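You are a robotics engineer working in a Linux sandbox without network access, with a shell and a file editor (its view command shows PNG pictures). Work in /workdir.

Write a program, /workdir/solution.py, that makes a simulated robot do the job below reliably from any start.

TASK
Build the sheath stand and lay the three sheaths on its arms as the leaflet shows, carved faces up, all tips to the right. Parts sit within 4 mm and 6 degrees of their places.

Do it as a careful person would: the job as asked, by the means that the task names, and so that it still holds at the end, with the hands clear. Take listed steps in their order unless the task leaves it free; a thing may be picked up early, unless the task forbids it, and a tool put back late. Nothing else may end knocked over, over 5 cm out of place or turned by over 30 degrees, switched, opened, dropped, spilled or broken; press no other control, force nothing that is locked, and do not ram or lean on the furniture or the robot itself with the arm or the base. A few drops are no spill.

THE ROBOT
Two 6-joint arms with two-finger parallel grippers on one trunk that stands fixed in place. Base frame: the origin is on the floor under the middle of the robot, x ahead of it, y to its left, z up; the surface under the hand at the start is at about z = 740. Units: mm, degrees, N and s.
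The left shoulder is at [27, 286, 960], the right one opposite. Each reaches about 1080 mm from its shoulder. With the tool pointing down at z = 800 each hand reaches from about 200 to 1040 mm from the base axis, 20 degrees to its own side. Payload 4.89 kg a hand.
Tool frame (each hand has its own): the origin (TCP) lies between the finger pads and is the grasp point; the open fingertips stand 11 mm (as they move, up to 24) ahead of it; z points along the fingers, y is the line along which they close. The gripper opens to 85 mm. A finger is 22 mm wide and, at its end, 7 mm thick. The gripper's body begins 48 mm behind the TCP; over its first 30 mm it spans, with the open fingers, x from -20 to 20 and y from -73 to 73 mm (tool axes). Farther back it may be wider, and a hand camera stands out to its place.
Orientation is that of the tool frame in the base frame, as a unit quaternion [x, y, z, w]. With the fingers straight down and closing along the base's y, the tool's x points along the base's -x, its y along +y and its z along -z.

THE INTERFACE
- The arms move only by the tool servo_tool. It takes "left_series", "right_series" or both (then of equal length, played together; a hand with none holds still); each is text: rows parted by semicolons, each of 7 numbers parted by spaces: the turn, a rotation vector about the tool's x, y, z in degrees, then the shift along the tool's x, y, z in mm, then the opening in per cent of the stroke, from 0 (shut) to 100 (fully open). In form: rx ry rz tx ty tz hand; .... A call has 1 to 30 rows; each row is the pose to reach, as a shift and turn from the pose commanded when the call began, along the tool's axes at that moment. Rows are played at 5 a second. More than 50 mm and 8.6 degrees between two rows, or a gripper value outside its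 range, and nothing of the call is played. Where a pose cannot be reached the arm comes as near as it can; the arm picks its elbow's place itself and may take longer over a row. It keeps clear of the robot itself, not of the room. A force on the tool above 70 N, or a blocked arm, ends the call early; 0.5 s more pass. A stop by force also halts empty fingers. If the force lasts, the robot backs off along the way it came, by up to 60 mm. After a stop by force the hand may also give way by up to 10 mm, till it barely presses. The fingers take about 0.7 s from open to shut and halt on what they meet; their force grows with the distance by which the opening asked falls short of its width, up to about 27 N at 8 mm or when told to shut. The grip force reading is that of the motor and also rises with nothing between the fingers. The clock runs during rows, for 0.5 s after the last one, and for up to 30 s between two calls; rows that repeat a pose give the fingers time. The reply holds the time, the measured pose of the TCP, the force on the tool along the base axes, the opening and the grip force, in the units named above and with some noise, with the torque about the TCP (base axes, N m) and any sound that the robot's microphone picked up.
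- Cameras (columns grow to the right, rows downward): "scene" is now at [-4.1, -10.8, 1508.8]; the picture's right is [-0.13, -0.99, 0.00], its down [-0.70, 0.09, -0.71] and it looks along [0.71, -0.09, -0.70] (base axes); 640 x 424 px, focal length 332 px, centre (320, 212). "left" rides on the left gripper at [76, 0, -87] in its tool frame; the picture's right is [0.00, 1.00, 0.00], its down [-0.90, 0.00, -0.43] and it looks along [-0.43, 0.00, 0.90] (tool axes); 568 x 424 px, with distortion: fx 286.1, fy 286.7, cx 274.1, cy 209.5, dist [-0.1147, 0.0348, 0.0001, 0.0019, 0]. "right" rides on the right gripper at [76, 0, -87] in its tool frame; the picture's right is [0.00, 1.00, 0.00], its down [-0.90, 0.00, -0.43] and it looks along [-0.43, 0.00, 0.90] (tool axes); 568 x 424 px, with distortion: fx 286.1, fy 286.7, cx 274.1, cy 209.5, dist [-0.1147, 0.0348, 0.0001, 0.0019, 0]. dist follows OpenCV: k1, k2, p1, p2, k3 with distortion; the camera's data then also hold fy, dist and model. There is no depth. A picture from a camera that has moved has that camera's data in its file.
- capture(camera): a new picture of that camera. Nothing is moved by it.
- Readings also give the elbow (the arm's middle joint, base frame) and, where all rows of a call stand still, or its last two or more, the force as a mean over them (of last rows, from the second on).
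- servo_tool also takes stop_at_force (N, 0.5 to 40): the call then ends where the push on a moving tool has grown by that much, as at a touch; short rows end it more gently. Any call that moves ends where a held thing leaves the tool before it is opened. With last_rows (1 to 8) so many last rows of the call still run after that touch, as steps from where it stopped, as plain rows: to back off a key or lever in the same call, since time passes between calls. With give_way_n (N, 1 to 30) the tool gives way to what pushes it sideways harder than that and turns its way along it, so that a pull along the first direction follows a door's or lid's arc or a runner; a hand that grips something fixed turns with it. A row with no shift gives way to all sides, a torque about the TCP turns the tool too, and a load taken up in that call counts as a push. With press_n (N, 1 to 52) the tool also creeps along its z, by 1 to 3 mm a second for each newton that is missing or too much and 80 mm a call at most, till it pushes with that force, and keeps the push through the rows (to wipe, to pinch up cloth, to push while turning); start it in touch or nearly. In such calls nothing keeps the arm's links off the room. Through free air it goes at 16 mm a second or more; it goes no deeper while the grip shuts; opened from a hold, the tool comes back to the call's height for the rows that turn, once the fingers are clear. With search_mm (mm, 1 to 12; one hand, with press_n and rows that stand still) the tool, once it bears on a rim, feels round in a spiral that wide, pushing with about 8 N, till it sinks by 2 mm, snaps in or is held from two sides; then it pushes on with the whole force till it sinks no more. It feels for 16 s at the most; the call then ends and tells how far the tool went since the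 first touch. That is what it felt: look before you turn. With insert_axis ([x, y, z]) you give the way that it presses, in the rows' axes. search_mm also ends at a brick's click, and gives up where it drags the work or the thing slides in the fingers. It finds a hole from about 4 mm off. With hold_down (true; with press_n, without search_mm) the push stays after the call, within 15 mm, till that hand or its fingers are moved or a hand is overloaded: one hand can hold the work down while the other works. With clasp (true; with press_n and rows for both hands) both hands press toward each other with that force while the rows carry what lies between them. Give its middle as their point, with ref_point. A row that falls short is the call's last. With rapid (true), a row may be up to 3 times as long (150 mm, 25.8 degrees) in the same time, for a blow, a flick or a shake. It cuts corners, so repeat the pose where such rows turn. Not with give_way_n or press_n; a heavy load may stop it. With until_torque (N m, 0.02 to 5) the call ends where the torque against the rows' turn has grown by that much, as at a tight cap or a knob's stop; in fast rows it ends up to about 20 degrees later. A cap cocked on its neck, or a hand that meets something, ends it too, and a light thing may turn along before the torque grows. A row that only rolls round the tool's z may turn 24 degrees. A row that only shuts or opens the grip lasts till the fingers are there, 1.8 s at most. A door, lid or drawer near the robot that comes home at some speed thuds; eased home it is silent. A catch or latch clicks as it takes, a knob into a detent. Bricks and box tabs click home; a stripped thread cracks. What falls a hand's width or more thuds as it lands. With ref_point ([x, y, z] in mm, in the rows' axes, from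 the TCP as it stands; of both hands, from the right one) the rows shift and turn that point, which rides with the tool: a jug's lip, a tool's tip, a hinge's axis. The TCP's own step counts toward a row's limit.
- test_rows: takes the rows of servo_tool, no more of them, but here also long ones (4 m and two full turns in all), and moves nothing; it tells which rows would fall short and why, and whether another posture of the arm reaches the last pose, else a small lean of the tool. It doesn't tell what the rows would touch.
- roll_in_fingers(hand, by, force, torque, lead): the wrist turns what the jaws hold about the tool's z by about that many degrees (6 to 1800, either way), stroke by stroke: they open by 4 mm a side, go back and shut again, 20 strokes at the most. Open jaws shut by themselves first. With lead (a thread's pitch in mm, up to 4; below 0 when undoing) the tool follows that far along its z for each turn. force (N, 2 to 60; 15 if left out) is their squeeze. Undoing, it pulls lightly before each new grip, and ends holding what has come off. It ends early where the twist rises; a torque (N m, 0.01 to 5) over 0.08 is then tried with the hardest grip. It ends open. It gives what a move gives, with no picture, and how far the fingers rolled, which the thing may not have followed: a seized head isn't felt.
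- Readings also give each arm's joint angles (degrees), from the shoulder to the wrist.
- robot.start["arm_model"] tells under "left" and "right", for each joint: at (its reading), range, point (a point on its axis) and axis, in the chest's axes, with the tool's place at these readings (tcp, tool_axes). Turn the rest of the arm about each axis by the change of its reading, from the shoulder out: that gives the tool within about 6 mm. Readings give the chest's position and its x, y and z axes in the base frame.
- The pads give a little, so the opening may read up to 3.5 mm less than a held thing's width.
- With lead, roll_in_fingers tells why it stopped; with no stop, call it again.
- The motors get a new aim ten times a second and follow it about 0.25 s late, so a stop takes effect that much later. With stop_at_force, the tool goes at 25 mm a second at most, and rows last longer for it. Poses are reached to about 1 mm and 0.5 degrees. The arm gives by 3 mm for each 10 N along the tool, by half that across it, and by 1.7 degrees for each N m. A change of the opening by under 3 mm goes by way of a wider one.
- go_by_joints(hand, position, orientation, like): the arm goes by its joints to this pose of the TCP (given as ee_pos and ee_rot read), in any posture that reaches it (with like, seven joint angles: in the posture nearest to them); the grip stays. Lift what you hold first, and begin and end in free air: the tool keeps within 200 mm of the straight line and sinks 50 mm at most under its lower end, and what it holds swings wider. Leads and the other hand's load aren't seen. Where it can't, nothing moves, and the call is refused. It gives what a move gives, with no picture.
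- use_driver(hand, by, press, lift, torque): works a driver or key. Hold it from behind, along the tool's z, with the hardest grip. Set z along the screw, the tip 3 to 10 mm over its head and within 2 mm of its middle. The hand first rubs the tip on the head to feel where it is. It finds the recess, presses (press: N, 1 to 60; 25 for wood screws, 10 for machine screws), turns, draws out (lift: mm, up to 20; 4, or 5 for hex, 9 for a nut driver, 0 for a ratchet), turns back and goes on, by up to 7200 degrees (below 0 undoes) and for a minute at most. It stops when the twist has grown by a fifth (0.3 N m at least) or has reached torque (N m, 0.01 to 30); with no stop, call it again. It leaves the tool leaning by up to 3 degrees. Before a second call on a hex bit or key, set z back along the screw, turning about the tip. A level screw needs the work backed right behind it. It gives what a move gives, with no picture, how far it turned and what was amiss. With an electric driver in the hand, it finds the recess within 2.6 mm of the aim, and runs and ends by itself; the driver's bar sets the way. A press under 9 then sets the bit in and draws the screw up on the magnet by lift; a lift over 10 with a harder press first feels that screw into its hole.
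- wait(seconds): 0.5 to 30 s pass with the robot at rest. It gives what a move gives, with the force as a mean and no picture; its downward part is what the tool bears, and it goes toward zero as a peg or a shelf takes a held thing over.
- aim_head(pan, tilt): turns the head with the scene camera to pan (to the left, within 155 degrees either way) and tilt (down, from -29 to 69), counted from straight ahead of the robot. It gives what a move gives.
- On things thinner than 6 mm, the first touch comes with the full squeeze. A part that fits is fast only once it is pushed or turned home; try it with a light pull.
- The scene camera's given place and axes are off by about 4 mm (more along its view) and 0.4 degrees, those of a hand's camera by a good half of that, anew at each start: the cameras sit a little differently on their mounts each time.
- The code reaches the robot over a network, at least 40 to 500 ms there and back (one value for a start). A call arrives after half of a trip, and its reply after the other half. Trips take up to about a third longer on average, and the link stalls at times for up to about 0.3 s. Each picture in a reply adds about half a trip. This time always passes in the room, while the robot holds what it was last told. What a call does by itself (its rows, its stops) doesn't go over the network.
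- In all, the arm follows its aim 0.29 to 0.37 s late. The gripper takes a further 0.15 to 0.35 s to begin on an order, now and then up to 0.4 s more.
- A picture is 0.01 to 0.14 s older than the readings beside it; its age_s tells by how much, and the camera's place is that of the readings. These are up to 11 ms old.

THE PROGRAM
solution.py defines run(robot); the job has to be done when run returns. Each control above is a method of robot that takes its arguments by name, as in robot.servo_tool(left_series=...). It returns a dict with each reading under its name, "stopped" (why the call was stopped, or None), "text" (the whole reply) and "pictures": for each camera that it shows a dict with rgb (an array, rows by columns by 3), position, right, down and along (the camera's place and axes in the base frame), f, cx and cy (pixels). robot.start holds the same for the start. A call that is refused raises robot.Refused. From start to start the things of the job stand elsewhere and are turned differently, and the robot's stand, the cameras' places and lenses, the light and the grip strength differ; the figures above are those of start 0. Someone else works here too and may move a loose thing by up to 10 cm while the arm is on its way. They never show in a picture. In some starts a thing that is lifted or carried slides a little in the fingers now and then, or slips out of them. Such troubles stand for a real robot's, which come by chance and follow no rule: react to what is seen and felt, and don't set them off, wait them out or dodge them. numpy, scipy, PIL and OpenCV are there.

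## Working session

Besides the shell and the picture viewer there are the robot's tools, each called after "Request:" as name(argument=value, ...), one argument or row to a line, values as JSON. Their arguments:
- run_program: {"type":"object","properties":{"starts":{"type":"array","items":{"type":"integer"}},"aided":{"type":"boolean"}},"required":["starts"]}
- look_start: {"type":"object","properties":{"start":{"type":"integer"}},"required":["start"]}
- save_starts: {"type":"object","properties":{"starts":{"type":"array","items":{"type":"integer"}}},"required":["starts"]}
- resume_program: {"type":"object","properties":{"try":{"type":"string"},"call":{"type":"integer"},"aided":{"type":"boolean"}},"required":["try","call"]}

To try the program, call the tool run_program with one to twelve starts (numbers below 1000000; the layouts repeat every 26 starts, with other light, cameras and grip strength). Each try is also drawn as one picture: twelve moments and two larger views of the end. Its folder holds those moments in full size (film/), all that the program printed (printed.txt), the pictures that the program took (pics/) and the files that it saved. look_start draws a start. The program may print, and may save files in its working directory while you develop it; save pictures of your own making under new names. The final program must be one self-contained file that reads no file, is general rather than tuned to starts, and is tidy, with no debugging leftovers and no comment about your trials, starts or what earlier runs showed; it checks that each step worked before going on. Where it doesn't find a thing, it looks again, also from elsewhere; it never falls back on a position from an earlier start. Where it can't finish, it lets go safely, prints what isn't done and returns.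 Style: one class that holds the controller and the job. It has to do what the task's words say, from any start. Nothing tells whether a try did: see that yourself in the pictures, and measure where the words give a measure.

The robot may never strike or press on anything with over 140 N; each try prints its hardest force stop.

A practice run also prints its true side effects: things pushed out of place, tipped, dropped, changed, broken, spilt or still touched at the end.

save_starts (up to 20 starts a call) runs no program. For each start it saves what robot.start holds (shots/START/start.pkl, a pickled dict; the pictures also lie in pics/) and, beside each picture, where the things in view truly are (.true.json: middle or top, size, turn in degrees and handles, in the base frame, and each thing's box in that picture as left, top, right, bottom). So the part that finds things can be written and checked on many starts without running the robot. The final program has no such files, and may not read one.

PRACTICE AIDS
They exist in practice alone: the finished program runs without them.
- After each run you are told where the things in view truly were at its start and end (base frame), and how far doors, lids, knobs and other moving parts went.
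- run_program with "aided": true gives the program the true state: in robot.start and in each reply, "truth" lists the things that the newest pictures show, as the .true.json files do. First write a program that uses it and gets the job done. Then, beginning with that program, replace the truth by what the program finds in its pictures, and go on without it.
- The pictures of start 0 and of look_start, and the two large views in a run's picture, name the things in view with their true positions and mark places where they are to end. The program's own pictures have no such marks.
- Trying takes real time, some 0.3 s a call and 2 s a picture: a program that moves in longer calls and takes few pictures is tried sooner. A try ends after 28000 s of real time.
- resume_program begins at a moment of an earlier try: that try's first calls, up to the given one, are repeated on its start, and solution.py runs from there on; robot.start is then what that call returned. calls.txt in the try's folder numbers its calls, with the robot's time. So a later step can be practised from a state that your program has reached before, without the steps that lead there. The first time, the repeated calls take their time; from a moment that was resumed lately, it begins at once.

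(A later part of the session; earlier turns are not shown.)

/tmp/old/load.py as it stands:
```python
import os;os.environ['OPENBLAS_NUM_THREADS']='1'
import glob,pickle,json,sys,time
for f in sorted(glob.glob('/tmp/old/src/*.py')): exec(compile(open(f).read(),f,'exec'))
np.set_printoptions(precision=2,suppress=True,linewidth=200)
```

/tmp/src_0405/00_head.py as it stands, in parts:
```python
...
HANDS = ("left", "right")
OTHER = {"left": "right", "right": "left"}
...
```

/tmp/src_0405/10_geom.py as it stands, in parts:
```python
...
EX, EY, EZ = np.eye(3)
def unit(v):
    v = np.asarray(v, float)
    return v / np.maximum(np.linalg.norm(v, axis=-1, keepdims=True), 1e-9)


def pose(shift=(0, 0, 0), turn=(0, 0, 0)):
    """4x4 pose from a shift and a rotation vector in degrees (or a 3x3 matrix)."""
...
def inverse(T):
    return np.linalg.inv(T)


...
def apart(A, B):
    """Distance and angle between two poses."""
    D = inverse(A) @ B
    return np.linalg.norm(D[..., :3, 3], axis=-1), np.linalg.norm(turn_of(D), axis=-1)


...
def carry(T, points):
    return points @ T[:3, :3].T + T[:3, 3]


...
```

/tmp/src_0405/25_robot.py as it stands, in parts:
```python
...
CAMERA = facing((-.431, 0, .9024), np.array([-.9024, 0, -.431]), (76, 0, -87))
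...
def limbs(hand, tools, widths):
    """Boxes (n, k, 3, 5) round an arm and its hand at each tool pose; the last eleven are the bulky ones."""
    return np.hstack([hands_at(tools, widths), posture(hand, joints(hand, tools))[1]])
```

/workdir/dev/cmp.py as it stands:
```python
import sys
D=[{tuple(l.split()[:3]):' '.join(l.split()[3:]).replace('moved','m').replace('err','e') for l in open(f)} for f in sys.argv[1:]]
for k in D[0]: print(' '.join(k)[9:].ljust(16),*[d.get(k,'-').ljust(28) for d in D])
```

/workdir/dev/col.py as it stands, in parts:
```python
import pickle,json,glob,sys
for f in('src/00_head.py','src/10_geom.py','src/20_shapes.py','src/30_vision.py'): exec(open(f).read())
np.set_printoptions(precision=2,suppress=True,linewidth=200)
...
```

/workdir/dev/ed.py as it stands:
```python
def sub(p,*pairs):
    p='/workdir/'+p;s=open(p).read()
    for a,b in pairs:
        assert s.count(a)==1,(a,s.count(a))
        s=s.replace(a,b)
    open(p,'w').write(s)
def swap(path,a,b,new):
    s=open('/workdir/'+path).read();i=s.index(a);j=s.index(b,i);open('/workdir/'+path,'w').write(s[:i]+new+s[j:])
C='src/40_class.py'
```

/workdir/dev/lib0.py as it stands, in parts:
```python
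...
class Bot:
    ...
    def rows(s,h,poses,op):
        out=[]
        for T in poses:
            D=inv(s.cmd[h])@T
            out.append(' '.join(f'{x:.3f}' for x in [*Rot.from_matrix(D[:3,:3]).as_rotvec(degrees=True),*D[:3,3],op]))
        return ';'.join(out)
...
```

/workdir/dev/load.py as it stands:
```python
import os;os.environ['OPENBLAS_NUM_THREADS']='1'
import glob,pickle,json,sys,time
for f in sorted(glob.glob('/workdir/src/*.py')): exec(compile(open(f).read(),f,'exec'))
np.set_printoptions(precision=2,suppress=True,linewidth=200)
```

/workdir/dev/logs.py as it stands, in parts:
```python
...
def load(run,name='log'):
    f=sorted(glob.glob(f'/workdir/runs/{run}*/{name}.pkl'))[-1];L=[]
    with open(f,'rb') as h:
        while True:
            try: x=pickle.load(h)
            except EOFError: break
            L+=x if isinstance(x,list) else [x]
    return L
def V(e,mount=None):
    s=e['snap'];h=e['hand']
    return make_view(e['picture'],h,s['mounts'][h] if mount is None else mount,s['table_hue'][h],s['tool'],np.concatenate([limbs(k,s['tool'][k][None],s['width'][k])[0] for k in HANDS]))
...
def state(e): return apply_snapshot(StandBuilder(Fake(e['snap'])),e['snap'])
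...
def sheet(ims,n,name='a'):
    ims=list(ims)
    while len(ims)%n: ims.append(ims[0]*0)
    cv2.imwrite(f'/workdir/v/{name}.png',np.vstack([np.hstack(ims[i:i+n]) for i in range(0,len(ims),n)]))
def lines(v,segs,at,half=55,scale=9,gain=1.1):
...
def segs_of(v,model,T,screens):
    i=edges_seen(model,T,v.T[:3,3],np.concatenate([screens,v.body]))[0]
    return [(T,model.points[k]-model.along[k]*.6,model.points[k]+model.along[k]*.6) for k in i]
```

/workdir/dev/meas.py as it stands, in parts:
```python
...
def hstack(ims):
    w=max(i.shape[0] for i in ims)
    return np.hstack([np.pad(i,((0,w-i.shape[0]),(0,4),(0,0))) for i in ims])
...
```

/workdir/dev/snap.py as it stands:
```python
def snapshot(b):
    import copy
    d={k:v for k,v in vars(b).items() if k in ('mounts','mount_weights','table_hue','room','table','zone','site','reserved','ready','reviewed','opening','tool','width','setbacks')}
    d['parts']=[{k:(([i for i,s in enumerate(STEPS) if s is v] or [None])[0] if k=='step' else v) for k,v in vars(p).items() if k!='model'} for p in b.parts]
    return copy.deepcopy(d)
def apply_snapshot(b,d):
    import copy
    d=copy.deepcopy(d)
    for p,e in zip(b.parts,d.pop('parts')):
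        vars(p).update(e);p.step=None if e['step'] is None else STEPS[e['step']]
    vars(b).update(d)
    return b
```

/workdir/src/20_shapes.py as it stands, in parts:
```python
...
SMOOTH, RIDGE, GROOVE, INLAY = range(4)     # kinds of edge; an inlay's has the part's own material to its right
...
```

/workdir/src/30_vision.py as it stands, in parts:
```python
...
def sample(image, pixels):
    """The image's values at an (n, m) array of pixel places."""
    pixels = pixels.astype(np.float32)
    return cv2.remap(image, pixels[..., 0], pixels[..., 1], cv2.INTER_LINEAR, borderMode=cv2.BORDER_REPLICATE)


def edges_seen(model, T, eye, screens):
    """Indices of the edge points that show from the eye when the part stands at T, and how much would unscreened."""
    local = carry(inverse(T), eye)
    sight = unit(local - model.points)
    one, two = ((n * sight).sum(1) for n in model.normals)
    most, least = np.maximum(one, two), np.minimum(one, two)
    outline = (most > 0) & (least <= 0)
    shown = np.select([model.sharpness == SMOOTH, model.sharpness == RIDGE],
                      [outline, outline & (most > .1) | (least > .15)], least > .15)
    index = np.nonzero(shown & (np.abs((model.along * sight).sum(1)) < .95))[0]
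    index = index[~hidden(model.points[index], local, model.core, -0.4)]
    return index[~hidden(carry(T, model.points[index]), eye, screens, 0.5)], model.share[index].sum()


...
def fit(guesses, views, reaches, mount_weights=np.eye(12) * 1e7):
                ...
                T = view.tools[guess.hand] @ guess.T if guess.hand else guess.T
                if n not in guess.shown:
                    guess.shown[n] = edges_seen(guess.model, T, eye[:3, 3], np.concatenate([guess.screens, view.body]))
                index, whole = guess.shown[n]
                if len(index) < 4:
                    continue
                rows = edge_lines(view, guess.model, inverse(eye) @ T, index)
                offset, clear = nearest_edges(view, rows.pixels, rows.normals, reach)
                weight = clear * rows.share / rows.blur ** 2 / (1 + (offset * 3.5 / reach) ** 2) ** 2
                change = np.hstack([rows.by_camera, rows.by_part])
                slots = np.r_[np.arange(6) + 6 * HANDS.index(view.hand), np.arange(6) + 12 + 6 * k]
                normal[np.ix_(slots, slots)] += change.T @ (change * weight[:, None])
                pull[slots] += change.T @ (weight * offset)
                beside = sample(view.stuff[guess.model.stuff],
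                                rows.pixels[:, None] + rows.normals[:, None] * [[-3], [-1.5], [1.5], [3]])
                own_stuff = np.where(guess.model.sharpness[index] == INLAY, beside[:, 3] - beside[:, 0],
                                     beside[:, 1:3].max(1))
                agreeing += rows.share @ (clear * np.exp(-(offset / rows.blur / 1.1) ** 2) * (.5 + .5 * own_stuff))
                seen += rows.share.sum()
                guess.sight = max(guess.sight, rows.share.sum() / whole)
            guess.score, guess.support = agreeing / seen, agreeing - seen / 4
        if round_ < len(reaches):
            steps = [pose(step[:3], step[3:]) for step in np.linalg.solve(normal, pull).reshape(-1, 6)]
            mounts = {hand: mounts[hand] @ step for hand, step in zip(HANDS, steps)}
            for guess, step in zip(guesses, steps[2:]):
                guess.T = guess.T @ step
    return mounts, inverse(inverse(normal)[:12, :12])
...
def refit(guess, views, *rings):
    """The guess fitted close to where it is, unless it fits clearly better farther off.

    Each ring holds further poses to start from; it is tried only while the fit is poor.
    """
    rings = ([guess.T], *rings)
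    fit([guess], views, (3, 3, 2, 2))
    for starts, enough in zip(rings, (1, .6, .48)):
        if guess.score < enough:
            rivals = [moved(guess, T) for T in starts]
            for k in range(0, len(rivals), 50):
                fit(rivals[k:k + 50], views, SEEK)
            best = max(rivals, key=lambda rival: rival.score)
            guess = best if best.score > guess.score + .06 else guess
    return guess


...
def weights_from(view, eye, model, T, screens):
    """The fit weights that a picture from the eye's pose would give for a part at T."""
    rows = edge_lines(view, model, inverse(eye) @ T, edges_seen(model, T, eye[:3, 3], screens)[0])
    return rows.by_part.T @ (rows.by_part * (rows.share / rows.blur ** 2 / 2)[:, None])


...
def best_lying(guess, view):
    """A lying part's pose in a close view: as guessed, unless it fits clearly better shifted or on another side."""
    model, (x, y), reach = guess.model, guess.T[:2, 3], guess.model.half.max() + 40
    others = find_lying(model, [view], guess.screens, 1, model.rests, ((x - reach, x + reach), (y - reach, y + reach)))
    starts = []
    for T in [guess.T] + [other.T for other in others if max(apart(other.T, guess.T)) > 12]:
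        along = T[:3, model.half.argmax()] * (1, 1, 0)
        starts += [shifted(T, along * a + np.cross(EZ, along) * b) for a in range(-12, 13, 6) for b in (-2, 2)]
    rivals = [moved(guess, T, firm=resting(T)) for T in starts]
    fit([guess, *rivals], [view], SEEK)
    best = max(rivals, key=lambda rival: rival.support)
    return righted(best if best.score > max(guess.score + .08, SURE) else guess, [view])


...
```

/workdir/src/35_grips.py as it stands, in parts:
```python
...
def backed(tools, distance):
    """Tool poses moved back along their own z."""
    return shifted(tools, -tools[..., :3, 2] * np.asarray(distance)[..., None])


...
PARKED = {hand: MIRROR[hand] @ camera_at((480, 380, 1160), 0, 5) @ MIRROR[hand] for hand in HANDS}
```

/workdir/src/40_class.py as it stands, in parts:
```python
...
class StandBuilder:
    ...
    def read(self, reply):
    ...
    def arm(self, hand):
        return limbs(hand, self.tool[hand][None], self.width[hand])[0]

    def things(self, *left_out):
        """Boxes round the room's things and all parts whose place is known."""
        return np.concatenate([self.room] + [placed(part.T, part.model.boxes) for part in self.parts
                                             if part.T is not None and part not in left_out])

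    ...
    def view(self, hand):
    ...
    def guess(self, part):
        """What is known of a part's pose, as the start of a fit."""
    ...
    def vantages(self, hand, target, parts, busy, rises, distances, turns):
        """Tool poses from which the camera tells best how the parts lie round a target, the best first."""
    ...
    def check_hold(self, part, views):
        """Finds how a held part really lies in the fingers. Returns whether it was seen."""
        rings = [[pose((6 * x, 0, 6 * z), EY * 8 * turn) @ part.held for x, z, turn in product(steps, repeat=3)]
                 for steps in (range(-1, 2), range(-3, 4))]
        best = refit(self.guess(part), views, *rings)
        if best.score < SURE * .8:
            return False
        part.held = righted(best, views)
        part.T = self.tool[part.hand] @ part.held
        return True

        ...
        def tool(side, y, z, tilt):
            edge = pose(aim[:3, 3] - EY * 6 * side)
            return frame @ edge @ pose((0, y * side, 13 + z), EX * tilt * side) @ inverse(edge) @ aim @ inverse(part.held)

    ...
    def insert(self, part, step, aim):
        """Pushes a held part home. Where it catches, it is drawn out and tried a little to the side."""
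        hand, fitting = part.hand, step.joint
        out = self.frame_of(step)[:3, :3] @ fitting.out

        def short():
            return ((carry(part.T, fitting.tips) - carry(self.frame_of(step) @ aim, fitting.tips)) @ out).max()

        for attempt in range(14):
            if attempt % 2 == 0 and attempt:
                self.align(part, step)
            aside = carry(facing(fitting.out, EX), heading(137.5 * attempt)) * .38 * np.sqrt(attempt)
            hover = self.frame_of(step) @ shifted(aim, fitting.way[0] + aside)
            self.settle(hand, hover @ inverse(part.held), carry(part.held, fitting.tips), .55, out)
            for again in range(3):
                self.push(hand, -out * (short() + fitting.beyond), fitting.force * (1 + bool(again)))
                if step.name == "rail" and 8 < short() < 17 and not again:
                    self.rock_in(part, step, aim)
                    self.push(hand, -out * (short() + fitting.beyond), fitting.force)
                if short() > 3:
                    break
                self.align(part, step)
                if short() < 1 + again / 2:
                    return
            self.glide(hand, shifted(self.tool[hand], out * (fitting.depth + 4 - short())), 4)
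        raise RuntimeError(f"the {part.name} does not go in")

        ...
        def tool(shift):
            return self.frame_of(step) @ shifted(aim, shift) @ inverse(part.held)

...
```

```bash
cd /workdir && export OPENBLAS_NUM_THREADS=1 && awk '/MOUNT finial/{n++} n==2' runs/025_start152/dbg.txt | cut -c1-170 | head -52; cat > dev/t.py <<'EOF'
exec(open('/workdir/dev/logs.py').read())
L=load('025_start152')
ims=[]
for k in (92,93,100,101,108,109):
    b=state(L[k]);v=V(L[k]);nb=state(L[k+2-(k%2)])
    p=[p for p in b.parts if p.hand][0];q=nb.parts[p.number]
    p.T=b.tool[p.hand]@q.held
    ims.append(lines(v,segs_of(v,p.model,p.T,b.things(p)),p.T[:3,3],half=60,scale=4))
sheet([ims[i] for i in (0,2,4,1,3,5)],3)
EOF
python3 dev/t.py
```

```text
MOUNT finial [ 75.   16.  223.7] [774s c292 v89 cpu264]
  close right finial [787s c295 v90 cpu267] grip [-6.74 -3.89 13.48] [ 0.43  0.25 -0.87] [-0.5   0.87  0.  ] 0.68/1.0
        truth-mine [0.46 1.47 0.5 ] tilt 0
     push 26.0 went 26.1  F [-0.2, 0.1, 0.1]
     width 21.6 want 22 F [0.3, -0.2, -0.3]
     hold True 0.49 moved [ 1.79  1.05 -2.25] [-3.89  6.74 -0.  ]
   align [810s c303 v92 cpu273] 0.48/0.7 0.74/0.6 part [-0.52  2.5  23.9 ] [-7.05  3.79 59.42]
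        truth-mine [-1.04 -0.29  1.48] tilt 0
     push 15.0 went 14.4  F [-0.1, -0.3, -1.6]
     hold True 0.50 moved [-5.19 -2.99  2.86] [ 4.   -6.93  0.  ]
   align [823s c310 v94 cpu275] 0.50/0.7 0.82/0.5 part [-0.18 -6.07  2.74] [ 7.57 -4.02 59.71]
        truth-mine [ 5.27  0.06 -1.52] tilt 8
     push 3.4 went 1.1  F [0.4, -0.8, 4.0]
     hold True 0.52 moved [0.63 0.36 0.17] [-0.02  0.03 -0.  ]
   align [828s c313 v96 cpu278] 0.50/0.7 0.83/0.5 part [ 0.   -5.84  2.14] [ 7.57 -4.03 59.68]
        truth-mine [ 5.13  0.26 -0.89] tilt 8
     push 2.8 went 0.3  F [0.7, 0.2, 8.6]
     hold True 0.46 moved [-0.3  -0.19  0.14] [-0.06  0.11  0.  ]
   align [834s c316 v98 cpu300] 0.44/0.7 0.83/0.5 part [ 0.26 -6.56  2.18] [ 7.47 -3.84 59.96]
        truth-mine [ 5.05  0.27 -0.91] tilt 8
     push 15.1 went 1.9 STOP F [0.1, 0.4, 0.3]
     hold True 0.45 moved [-0.04 -0.02 -0.17] [-0.02  0.04  0.  ]
   align [864s c322 v100 cpu323] 0.46/0.7 0.73/0.6 part [-0.49  1.24 15.41] [-0.01 -0.03 60.09]
        truth-mine [ 4.49 -0.25 -2.06] tilt 0
     push 14.6 went 1.9 STOP F [-0.1, 0.3, 0.8]
     push 15.8 went 2.8 STOP F [-0.5, 0.2, 0.9]
     hold True 0.48 moved [-0.26 -0.17  0.19] [-0.04  0.07  0.  ]
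   align [898s c330 v102 cpu345] 0.49/0.7 0.72/0.6 part [ 1.68  1.   15.21] [-0.1   0.04 60.14]
        truth-mine [ 4.9  -0.33 -1.92] tilt 0
     push 14.7 went 1.8 STOP F [0.5, -0.8, 1.5]
     push 14.3 went 1.6 STOP F [0.8, 0.8, -0.1]
     hold True 0.47 moved [-0.19 -0.12  0.32] [ 0.   -0.01  0.  ]
   align [935s c341 v104 cpu369] 0.46/0.7 0.74/0.6 part [-1.38 -1.03 15.67] [-0.15  0.07 59.63]
        truth-mine [ 5.06  0.42 -1.41] tilt 0
     push 14.9 went 1.7 STOP F [0.2, 0.2, 0.3]
     push 14.6 went 1.6 STOP F [0.2, 0.4, 0.7]
     hold True 0.43 moved [-0.03 -0.04 -0.03] [-0.01  0.02  0.  ]
   align [971s c350 v106 cpu390] 0.45/0.7 0.73/0.6 part [-0.14  0.1  15.34] [-0.13  0.12 60.17]
        truth-mine [ 4.79 -0.08 -2.08] tilt 0
     push 14.9 went 12.6  F [-1.0, 0.2, 2.9]
     hold True 0.48 moved [-0.38 -0.24  0.24] [-0.04  0.06  0.  ]
   align [1002s c357 v108 cpu410] 0.46/0.7 0.75/0.5 part [ 0.44 -4.19  1.94] [ 0.38 -0.15 59.45]
        truth-mine [ 5.81  0.08 -1.8 ] tilt 0
     push 2.5 went 0.6  F [-2.4, -0.1, 4.9]
     hold True 0.54 moved [ 4.13  2.42 -1.2 ] [  8.03 -13.91  -0.  ]
   align [1025s c360 v110 cpu431] 0.54/0.6 0.75/0.6 part [0.14 0.59 0.83] [14.93 -8.55 59.69]
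        truth-mine [ 0.54 -0.2  -0.59] tilt 0
   inspect [1051s c364 v112 cpu432] 0.64/1.0
      finial True [ 0.51  0.25 -0.07] [ 0.41 -0.39  0.35]
        truth-mine [ 1.16 -0.36  0.32] tilt 0 true off seat [0.  0.  0.3] dyaw 153.0
MOUNT dark sheath [  0.  -26.   74.2] [1051s c364 v112 cpu433]
     face 1.0
```

View /workdir/v/a.png

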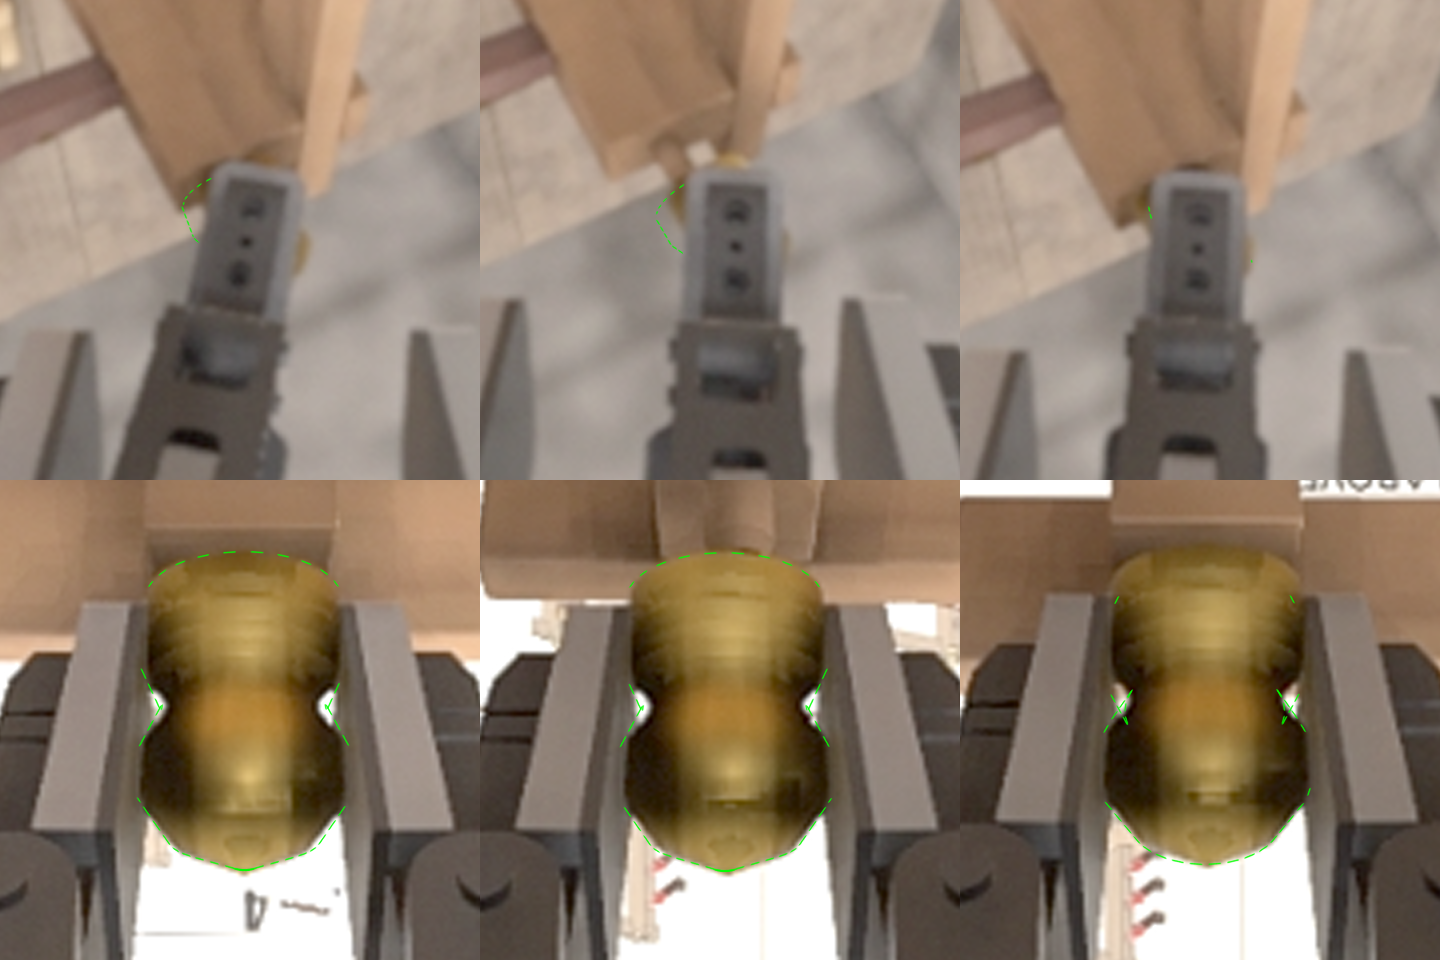

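```bash
cd /workdir && export OPENBLAS_NUM_THREADS=1 && python3 - <<'EOF'
exec(open('dev/ed.py').read())
sub(C,("""        rings = [[pose((6 * x, 0, 6 * z), EY * 8 * turn) @ part.held for x, z, turn in product(steps, repeat=3)]
                 for steps in (range(-1, 2), range(-3, 4))]
""","""        pivot = EY * min(8, np.degrees(6 / part.model.half.max()))
        rings = [[pose((6 * x, 0, 6 * z), pivot * turn) @ part.held
                  for x, z, turn in product(range(-n, n + 1), range(-n, n + 1), range(-n - 1, n + 2))] for n in (1, 3)]
"""),
("""        for attempt in range(14):
            if attempt % 2 == 0 and attempt:
""","""        for attempt in range(8):
            if attempt:
"""),("* .38 * np.sqrt(attempt)","* .42 * np.sqrt(attempt)"))
EOF
cat > dev/t.py <<'EOF'
exec(open('/workdir/dev/logs.py').read())
def grown(b,mm): b=b.copy();b[...,4]+=mm;return b
for run,k in (('025_start152',90),('025_start156',95),('025_start155',91),('025_start159',82),('024_start131',104),('024_start137',86)):
    L=load(run);b=state(L[k]);b.lens=V(L[k]);p=[p for p in b.parts if p.hand][0];hand=OTHER[p.hand]
    host=min([q for q in b.parts if q.name=='upright'],key=lambda q:apart(q.T,p.T)[0])
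    target=carry(p.T,np.array([0,0,-26.]));eye=b.tool[hand]@CAMERA
    def tell(eye):
        g=b.guess(p);scr=np.concatenate([g.screens,b.arm(p.hand)])
        i,w=edges_seen(p.model,p.T,eye[:3,3],scr);j,_=edges_seen(p.model,p.T,eye[:3,3],grown(scr,2))
        return f'{p.model.share[i].sum()/w:.2f} {p.model.share[j].sum()/w:.2f} {unit(carry(inverse(b.tool[p.hand]),eye[:3,3]))}'
    print(run,'was',tell(eye))
    busy=np.concatenate(limbs(p.hand,np.array([b.tool[p.hand],backed(b.tool[p.hand],60)]),34))
    _w=weights_from
    for mm in (0,2,4):
        weights_from=lambda view,eye,model,T,screens:_w(view,eye,model,T,grown(screens,mm))
        b.tool[hand]=PARKED[hand]
        t=b.vantages(hand,target,[p,host],busy,(22,36,50,65),(170,220,280),range(0,360,15))
        print('   ',mm,*[tell(x@CAMERA) for x in t[:2]],sep='   ')
    weights_from=_w
EOF
python3 dev/t.py
```

```text
025_start152 was 0.25 0.11 [ 0.07  0.94 -0.33]
      0   0.24 0.11 [ 0.07  0.94 -0.33]   0.37 0.09 [-0.15  0.97 -0.2 ]
      2   0.29 0.19 [ 0.29  0.86 -0.41]   0.26 0.17 [ 0.27  0.85 -0.45]
      4   0.29 0.19 [ 0.29  0.86 -0.41]   0.26 0.17 [ 0.27  0.85 -0.45]
025_start156 was 0.53 0.37 [-0.7  -0.56 -0.44]
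      0   0.53 0.37 [-0.7  -0.62 -0.37]   0.38 0.10 [-0.16 -0.98 -0.15]
      2   0.53 0.37 [-0.7  -0.62 -0.37]   0.58 0.41 [-0.65 -0.75 -0.14]
      4   0.53 0.37 [-0.7  -0.62 -0.37]   0.54 0.37 [-0.69 -0.6  -0.4 ]
025_start155 was 0.43 0.25 [-0.59 -0.58 -0.56]
      0   0.27 0.06 [ 0.15 -0.95 -0.28]   0.58 0.24 [-0.54 -0.84 -0.01]
      2   0.48 0.38 [-0.59 -0.75 -0.29]   0.44 0.26 [-0.59 -0.62 -0.52]
      4   0.43 0.24 [-0.55 -0.41 -0.72]   0.44 0.25 [-0.64 -0.34 -0.69]
025_start159 was 0.36 0.06 [-0.02 -0.96 -0.28]
      0   0.23 0.17 [ 0.19 -0.9  -0.4 ]   0.34 0.08 [-0.02 -0.96 -0.28]
      2   0.23 0.17 [ 0.19 -0.9  -0.4 ]   0.32 0.21 [ 0.38 -0.77 -0.51]
      4   0.32 0.21 [ 0.38 -0.77 -0.51]   0.23 0.17 [ 0.19 -0.9  -0.4 ]
024_start131 was 0.23 0.19 [ 0.12  0.91 -0.4 ]
      0   0.39 0.32 [ 0.35  0.83 -0.44]   0.38 0.29 [ 0.33  0.82 -0.48]
      2   0.39 0.32 [ 0.35  0.83 -0.44]   0.25 0.21 [ 0.13  0.92 -0.36]
      4   0.25 0.21 [ 0.13  0.92 -0.36]   0.39 0.32 [ 0.35  0.83 -0.44]
024_start137 was 0.26 0.00 [-0.19 -0.95 -0.25]
      0   0.30 0.06 [ 0.07 -0.95 -0.32]   0.31 0.06 [ 0.08 -0.96 -0.28]
      2   0.48 0.32 [-0.68 -0.63 -0.38]   0.48 0.32 [-0.68 -0.61 -0.41]
      4   0.44 0.24 [-0.67 -0.41 -0.62]   0.48 0.32 [-0.68 -0.61 -0.41]
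```

```bash
cd /workdir && export OPENBLAS_NUM_THREADS=1 && python3 - <<'EOF'
exec(open('dev/ed.py').read())
sub('src/30_vision.py',("def edges_seen(model, T, eye, screens):","def edges_seen(model, T, eye, screens, margin=.5):"),
("eye, screens, 0.5)]","eye, screens, margin)]"),
("edges_seen(model, T, eye[:3, 3], screens)[0])\n    return rows","edges_seen(model, T, eye[:3, 3], screens, 3)[0])\n    return rows"))
EOF
cat > /tmp/pc.py <<'EOF'
_s=open('/workdir/src/30_vision.py').read()
_a=_s.index("                weight = clear * rows.share");_b=_s.index("                seen += rows.share.sum()")
_s=_s[:_a]+'''                beside = sample(view.stuff[guess.model.stuff], rows.pixels[:, None]
                                + rows.normals[:, None] * (offset[:, None, None] + [[-3], [-1.5], [1.5], [3]]))
                own_stuff = np.where(guess.model.sharpness[index] == INLAY, beside[:, 3] - beside[:, 0],
                                     beside[:, 1:3].max(1))
                clear *= rows.share
                weight = clear * np.clip(.2+2*own_stuff,.2,1) / rows.blur ** 2 / (1 + (offset * 3.5 / reach) ** 2) ** 2
                change = np.hstack([rows.by_camera, rows.by_part])
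                slots = np.r_[np.arange(6) + 6 * HANDS.index(view.hand), np.arange(6) + 12 + 6 * k]
                normal[np.ix_(slots, slots)] += change.T @ (change * weight[:, None])
                pull[slots] += change.T @ (weight * offset)
                agreeing += clear @ (np.exp(-(offset / rows.blur / 1.1) ** 2) * (.5 + .5 * own_stuff))
'''+_s[_b:]
exec(_s)
EOF
(timeout 575 python3 dev/holds.py 0 1 > v/ha.txt 2>&1 & timeout 575 python3 dev/holds.py 0 1 /tmp/pc.py > v/hb.txt 2>&1; wait); python3 dev/cmp.py v/h0hard.txt v/ha.txt v/hb.txt
```

```text
131 104 finial   0.49 e 3.2 m 1.1 0.0 2s      0.49 e 3.2 m 1.1 0.0 3s      0.48 e 3.2 m 1.2 0.0 23s    
131 115 dark     0.21 e 3.0 m 0.0 0.0 32s     0.62 e 1.0 m 3.7 3.1 4s      0.62 e 0.7 m 3.3 3.2 3s     
131 117 dark     0.34 e 1.6 m 1.8 1.5 35s     0.63 e 2.0 m 4.1 3.5 5s      0.63 e 1.2 m 3.2 3.6 3s     
133 120 pale     0.44 e 1.1 m 0.2 0.1 33s     0.44 e 1.1 m 0.2 0.1 40s     0.44 e 1.1 m 0.2 0.1 42s    
135 98 dark      0.64 e 1.7 m 1.0 0.3 0s      0.64 e 1.7 m 1.0 0.3 0s      0.56 e 1.4 m 0.5 0.2 5s     
137 31 rail      0.21 e 2.2 m 0.0 0.0 32s     0.69 e 0.8 m 1.5 4.0 3s      0.72 e 0.8 m 1.5 4.0 3s     
137 33 rail      0.45 e 1.7 m 3.3 2.6 29s     0.71 e 0.7 m 1.3 4.0 3s      0.73 e 0.7 m 1.3 4.0 3s     
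137 86 finial    0.44 e 0.9 m 0.7 0.1 17s     0.44 e 0.9 m 0.7 0.1 23s     0.42 e 0.7 m 0.4 0.0 21s    
138 17 upright   0.67 e 2.1 m 1.8 0.2 0s      0.67 e 2.1 m 1.8 0.2 0s      0.68 e 2.1 m 1.8 0.2 0s     
139 123 pale     0.59 e 1.7 m 1.1 0.5 2s      0.59 e 1.7 m 1.1 0.5 3s      0.60 e 1.9 m 1.2 0.6 4s     
139 31 upright   0.69 e 1.5 m 1.8 0.3 0s      0.69 e 1.5 m 1.8 0.3 0s      0.69 e 1.6 m 1.9 0.2 0s     
140 14 upright   0.64 e 6.7 m 6.9 0.5 3s      0.64 e 6.7 m 6.9 0.5 5s      0.65 e 6.7 m 6.9 0.5 5s     
140 40 rail      0.75 e 3.4 m 3.6 0.2 2s      0.75 e 3.4 m 3.6 0.2 3s      0.74 e 3.4 m 3.6 0.2 4s     
140 46 rail      0.74 e 2.9 m 0.7 2.8 0s      0.74 e 2.9 m 0.7 2.8 0s      0.75 e 2.9 m 0.7 2.8 0s     
140 48 rail      0.87 e 3.5 m 0.8 5.6 2s      0.87 e 3.5 m 0.8 5.6 3s      0.87 e 3.5 m 0.8 5.6 4s     
140 63 arm       0.64 e 2.0 m 2.0 0.9 0s      0.64 e 2.0 m 2.0 0.9 0s      0.64 e 2.0 m 2.0 1.0 0s     
140 84 arm       0.59 e 2.3 m 1.7 0.4 2s      0.59 e 2.3 m 1.7 0.4 3s      0.57 e 2.2 m 1.6 0.4 3s     
146 111 dark     0.45 e 2.5 m 9.3 5.7 37s     0.71 e 0.3 m 9.4 3.9 3s      0.70 e 0.4 m 9.3 3.9 4s     
146 129 pale     0.44 e 0.4 m 0.2 0.1 28s     0.44 e 0.4 m 0.2 0.1 32s     0.43 e 0.4 m 0.2 0.1 42s    
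146 97 finial    0.55 e 1.5 m 0.4 0.1 1s      0.55 e 1.5 m 0.4 0.1 2s      0.54 e 1.4 m 0.4 0.1 2s     
152 100 finial   0.47 e 6.0 m 0.4 0.1 19s     0.47 e 6.0 m 0.4 0.1 24s     0.50 e 5.8 m 0.2 0.0 2s     
152 113 dark     0.63 e 1.6 m 1.4 0.2 0s      0.63 e 1.6 m 1.4 0.2 0s      0.64 e 1.6 m 1.3 0.1 0s     
152 92 finial    0.50 e 5.4 m 6.6 8.0 2s      0.50 e 5.4 m 6.6 8.0 3s      0.51 e 5.6 m 6.8 8.0 2s     
153 19 upright   0.74 e 1.6 m 1.5 0.3 0s      0.74 e 1.6 m 1.5 0.3 0s      0.74 e 1.6 m 1.5 0.3 0s     
154 30 rail      0.55 e 23.9 m 22.6 5.0 32s   0.79 e 0.9 m 0.4 4.7 4s      0.79 e 0.9 m 0.4 4.7 4s     
154 32 rail      0.43 e 1.9 m 23.2 6.9 29s    0.53 e 12.6 m 10.7 5.2 5s    0.55 e 12.6 m 10.7 5.0 4s   
154 34 rail      0.47 e 2.4 m 0.3 7.3 29s     0.81 e 0.7 m 3.2 5.1 5s      0.80 e 0.7 m 3.1 5.1 4s     
154 36 rail      0.37 e 3.0 m 0.6 6.4 27s     0.78 e 0.3 m 2.5 4.5 3s      0.78 e 0.3 m 2.5 4.5 4s     
154 40 rail      0.46 e 1.7 m 2.1 6.7 29s     0.80 e 0.3 m 0.7 5.1 3s      0.80 e 0.3 m 0.7 5.0 4s     
157 14 upright   0.48 e 2.9 m 10.3 7.5 3s     0.78 e 0.6 m 7.9 4.0 4s      0.78 e 0.6 m 7.9 4.0 4s     
157 25 upright   0.39 e 0.8 m 3.1 0.4 32s     0.77 e 1.1 m 3.4 2.2 3s      0.77 e 1.1 m 3.4 2.2 4s     
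158 102 dark     0.47 e 1.6 m 2.7 2.7 36s     0.61 e 0.5 m 3.7 3.3 3s      0.62 e 0.6 m 3.7 3.3 0s     
158 18 upright   0.65 e 1.8 m 1.6 0.1 0s      0.65 e 1.8 m 1.6 0.1 0s      0.64 e 1.7 m 1.6 0.1 0s     
159 20 upright   0.51 e 1.5 m 1.2 0.1 4s      0.51 e 1.5 m 1.2 0.1 5s      0.52 e 1.5 m 1.2 0.2 5s     
159 36 arm       0.61 e 1.5 m 0.4 2.1 1s      0.61 e 1.5 m 0.4 2.1 3s      0.59 e 1.5 m 0.4 2.1 3s     
159 43 arm       0.52 e 1.9 m 1.4 1.9 1s      0.52 e 1.9 m 1.4 1.9 3s      0.59 e 24.0 m 23.5 5.6 27s  
160 122 red      0.56 e 1.7 m 2.7 1.0 3s      0.63 e 1.1 m 3.1 2.0 3s      0.62 e 1.3 m 3.1 0.8 0s     
```

```bash
cd /workdir && export OPENBLAS_NUM_THREADS=1 && for r in 024 025; do mv /tmp/holds_$r.pkl /tmp/hard_$r.pkl; cp /tmp/allholds_$r.pkl /tmp/holds_$r.pkl; done; cat > /tmp/pd.py <<'EOF'
exec(open('/workdir/src/30_vision.py').read().replace("best = max(rivals, key=lambda rival: rival.score)","best = max(rivals, key=lambda rival: rival.support)"))
EOF
(python3 dev/holds.py 0 1 > v/ha.txt 2>&1 & python3 dev/holds.py 0 1 /tmp/pd.py > v/hb.txt 2>&1; wait); python3 dev/cmp.py v/h0.txt v/ha.txt v/hb.txt > v/hc.txt; echo done
```

```text
done
```

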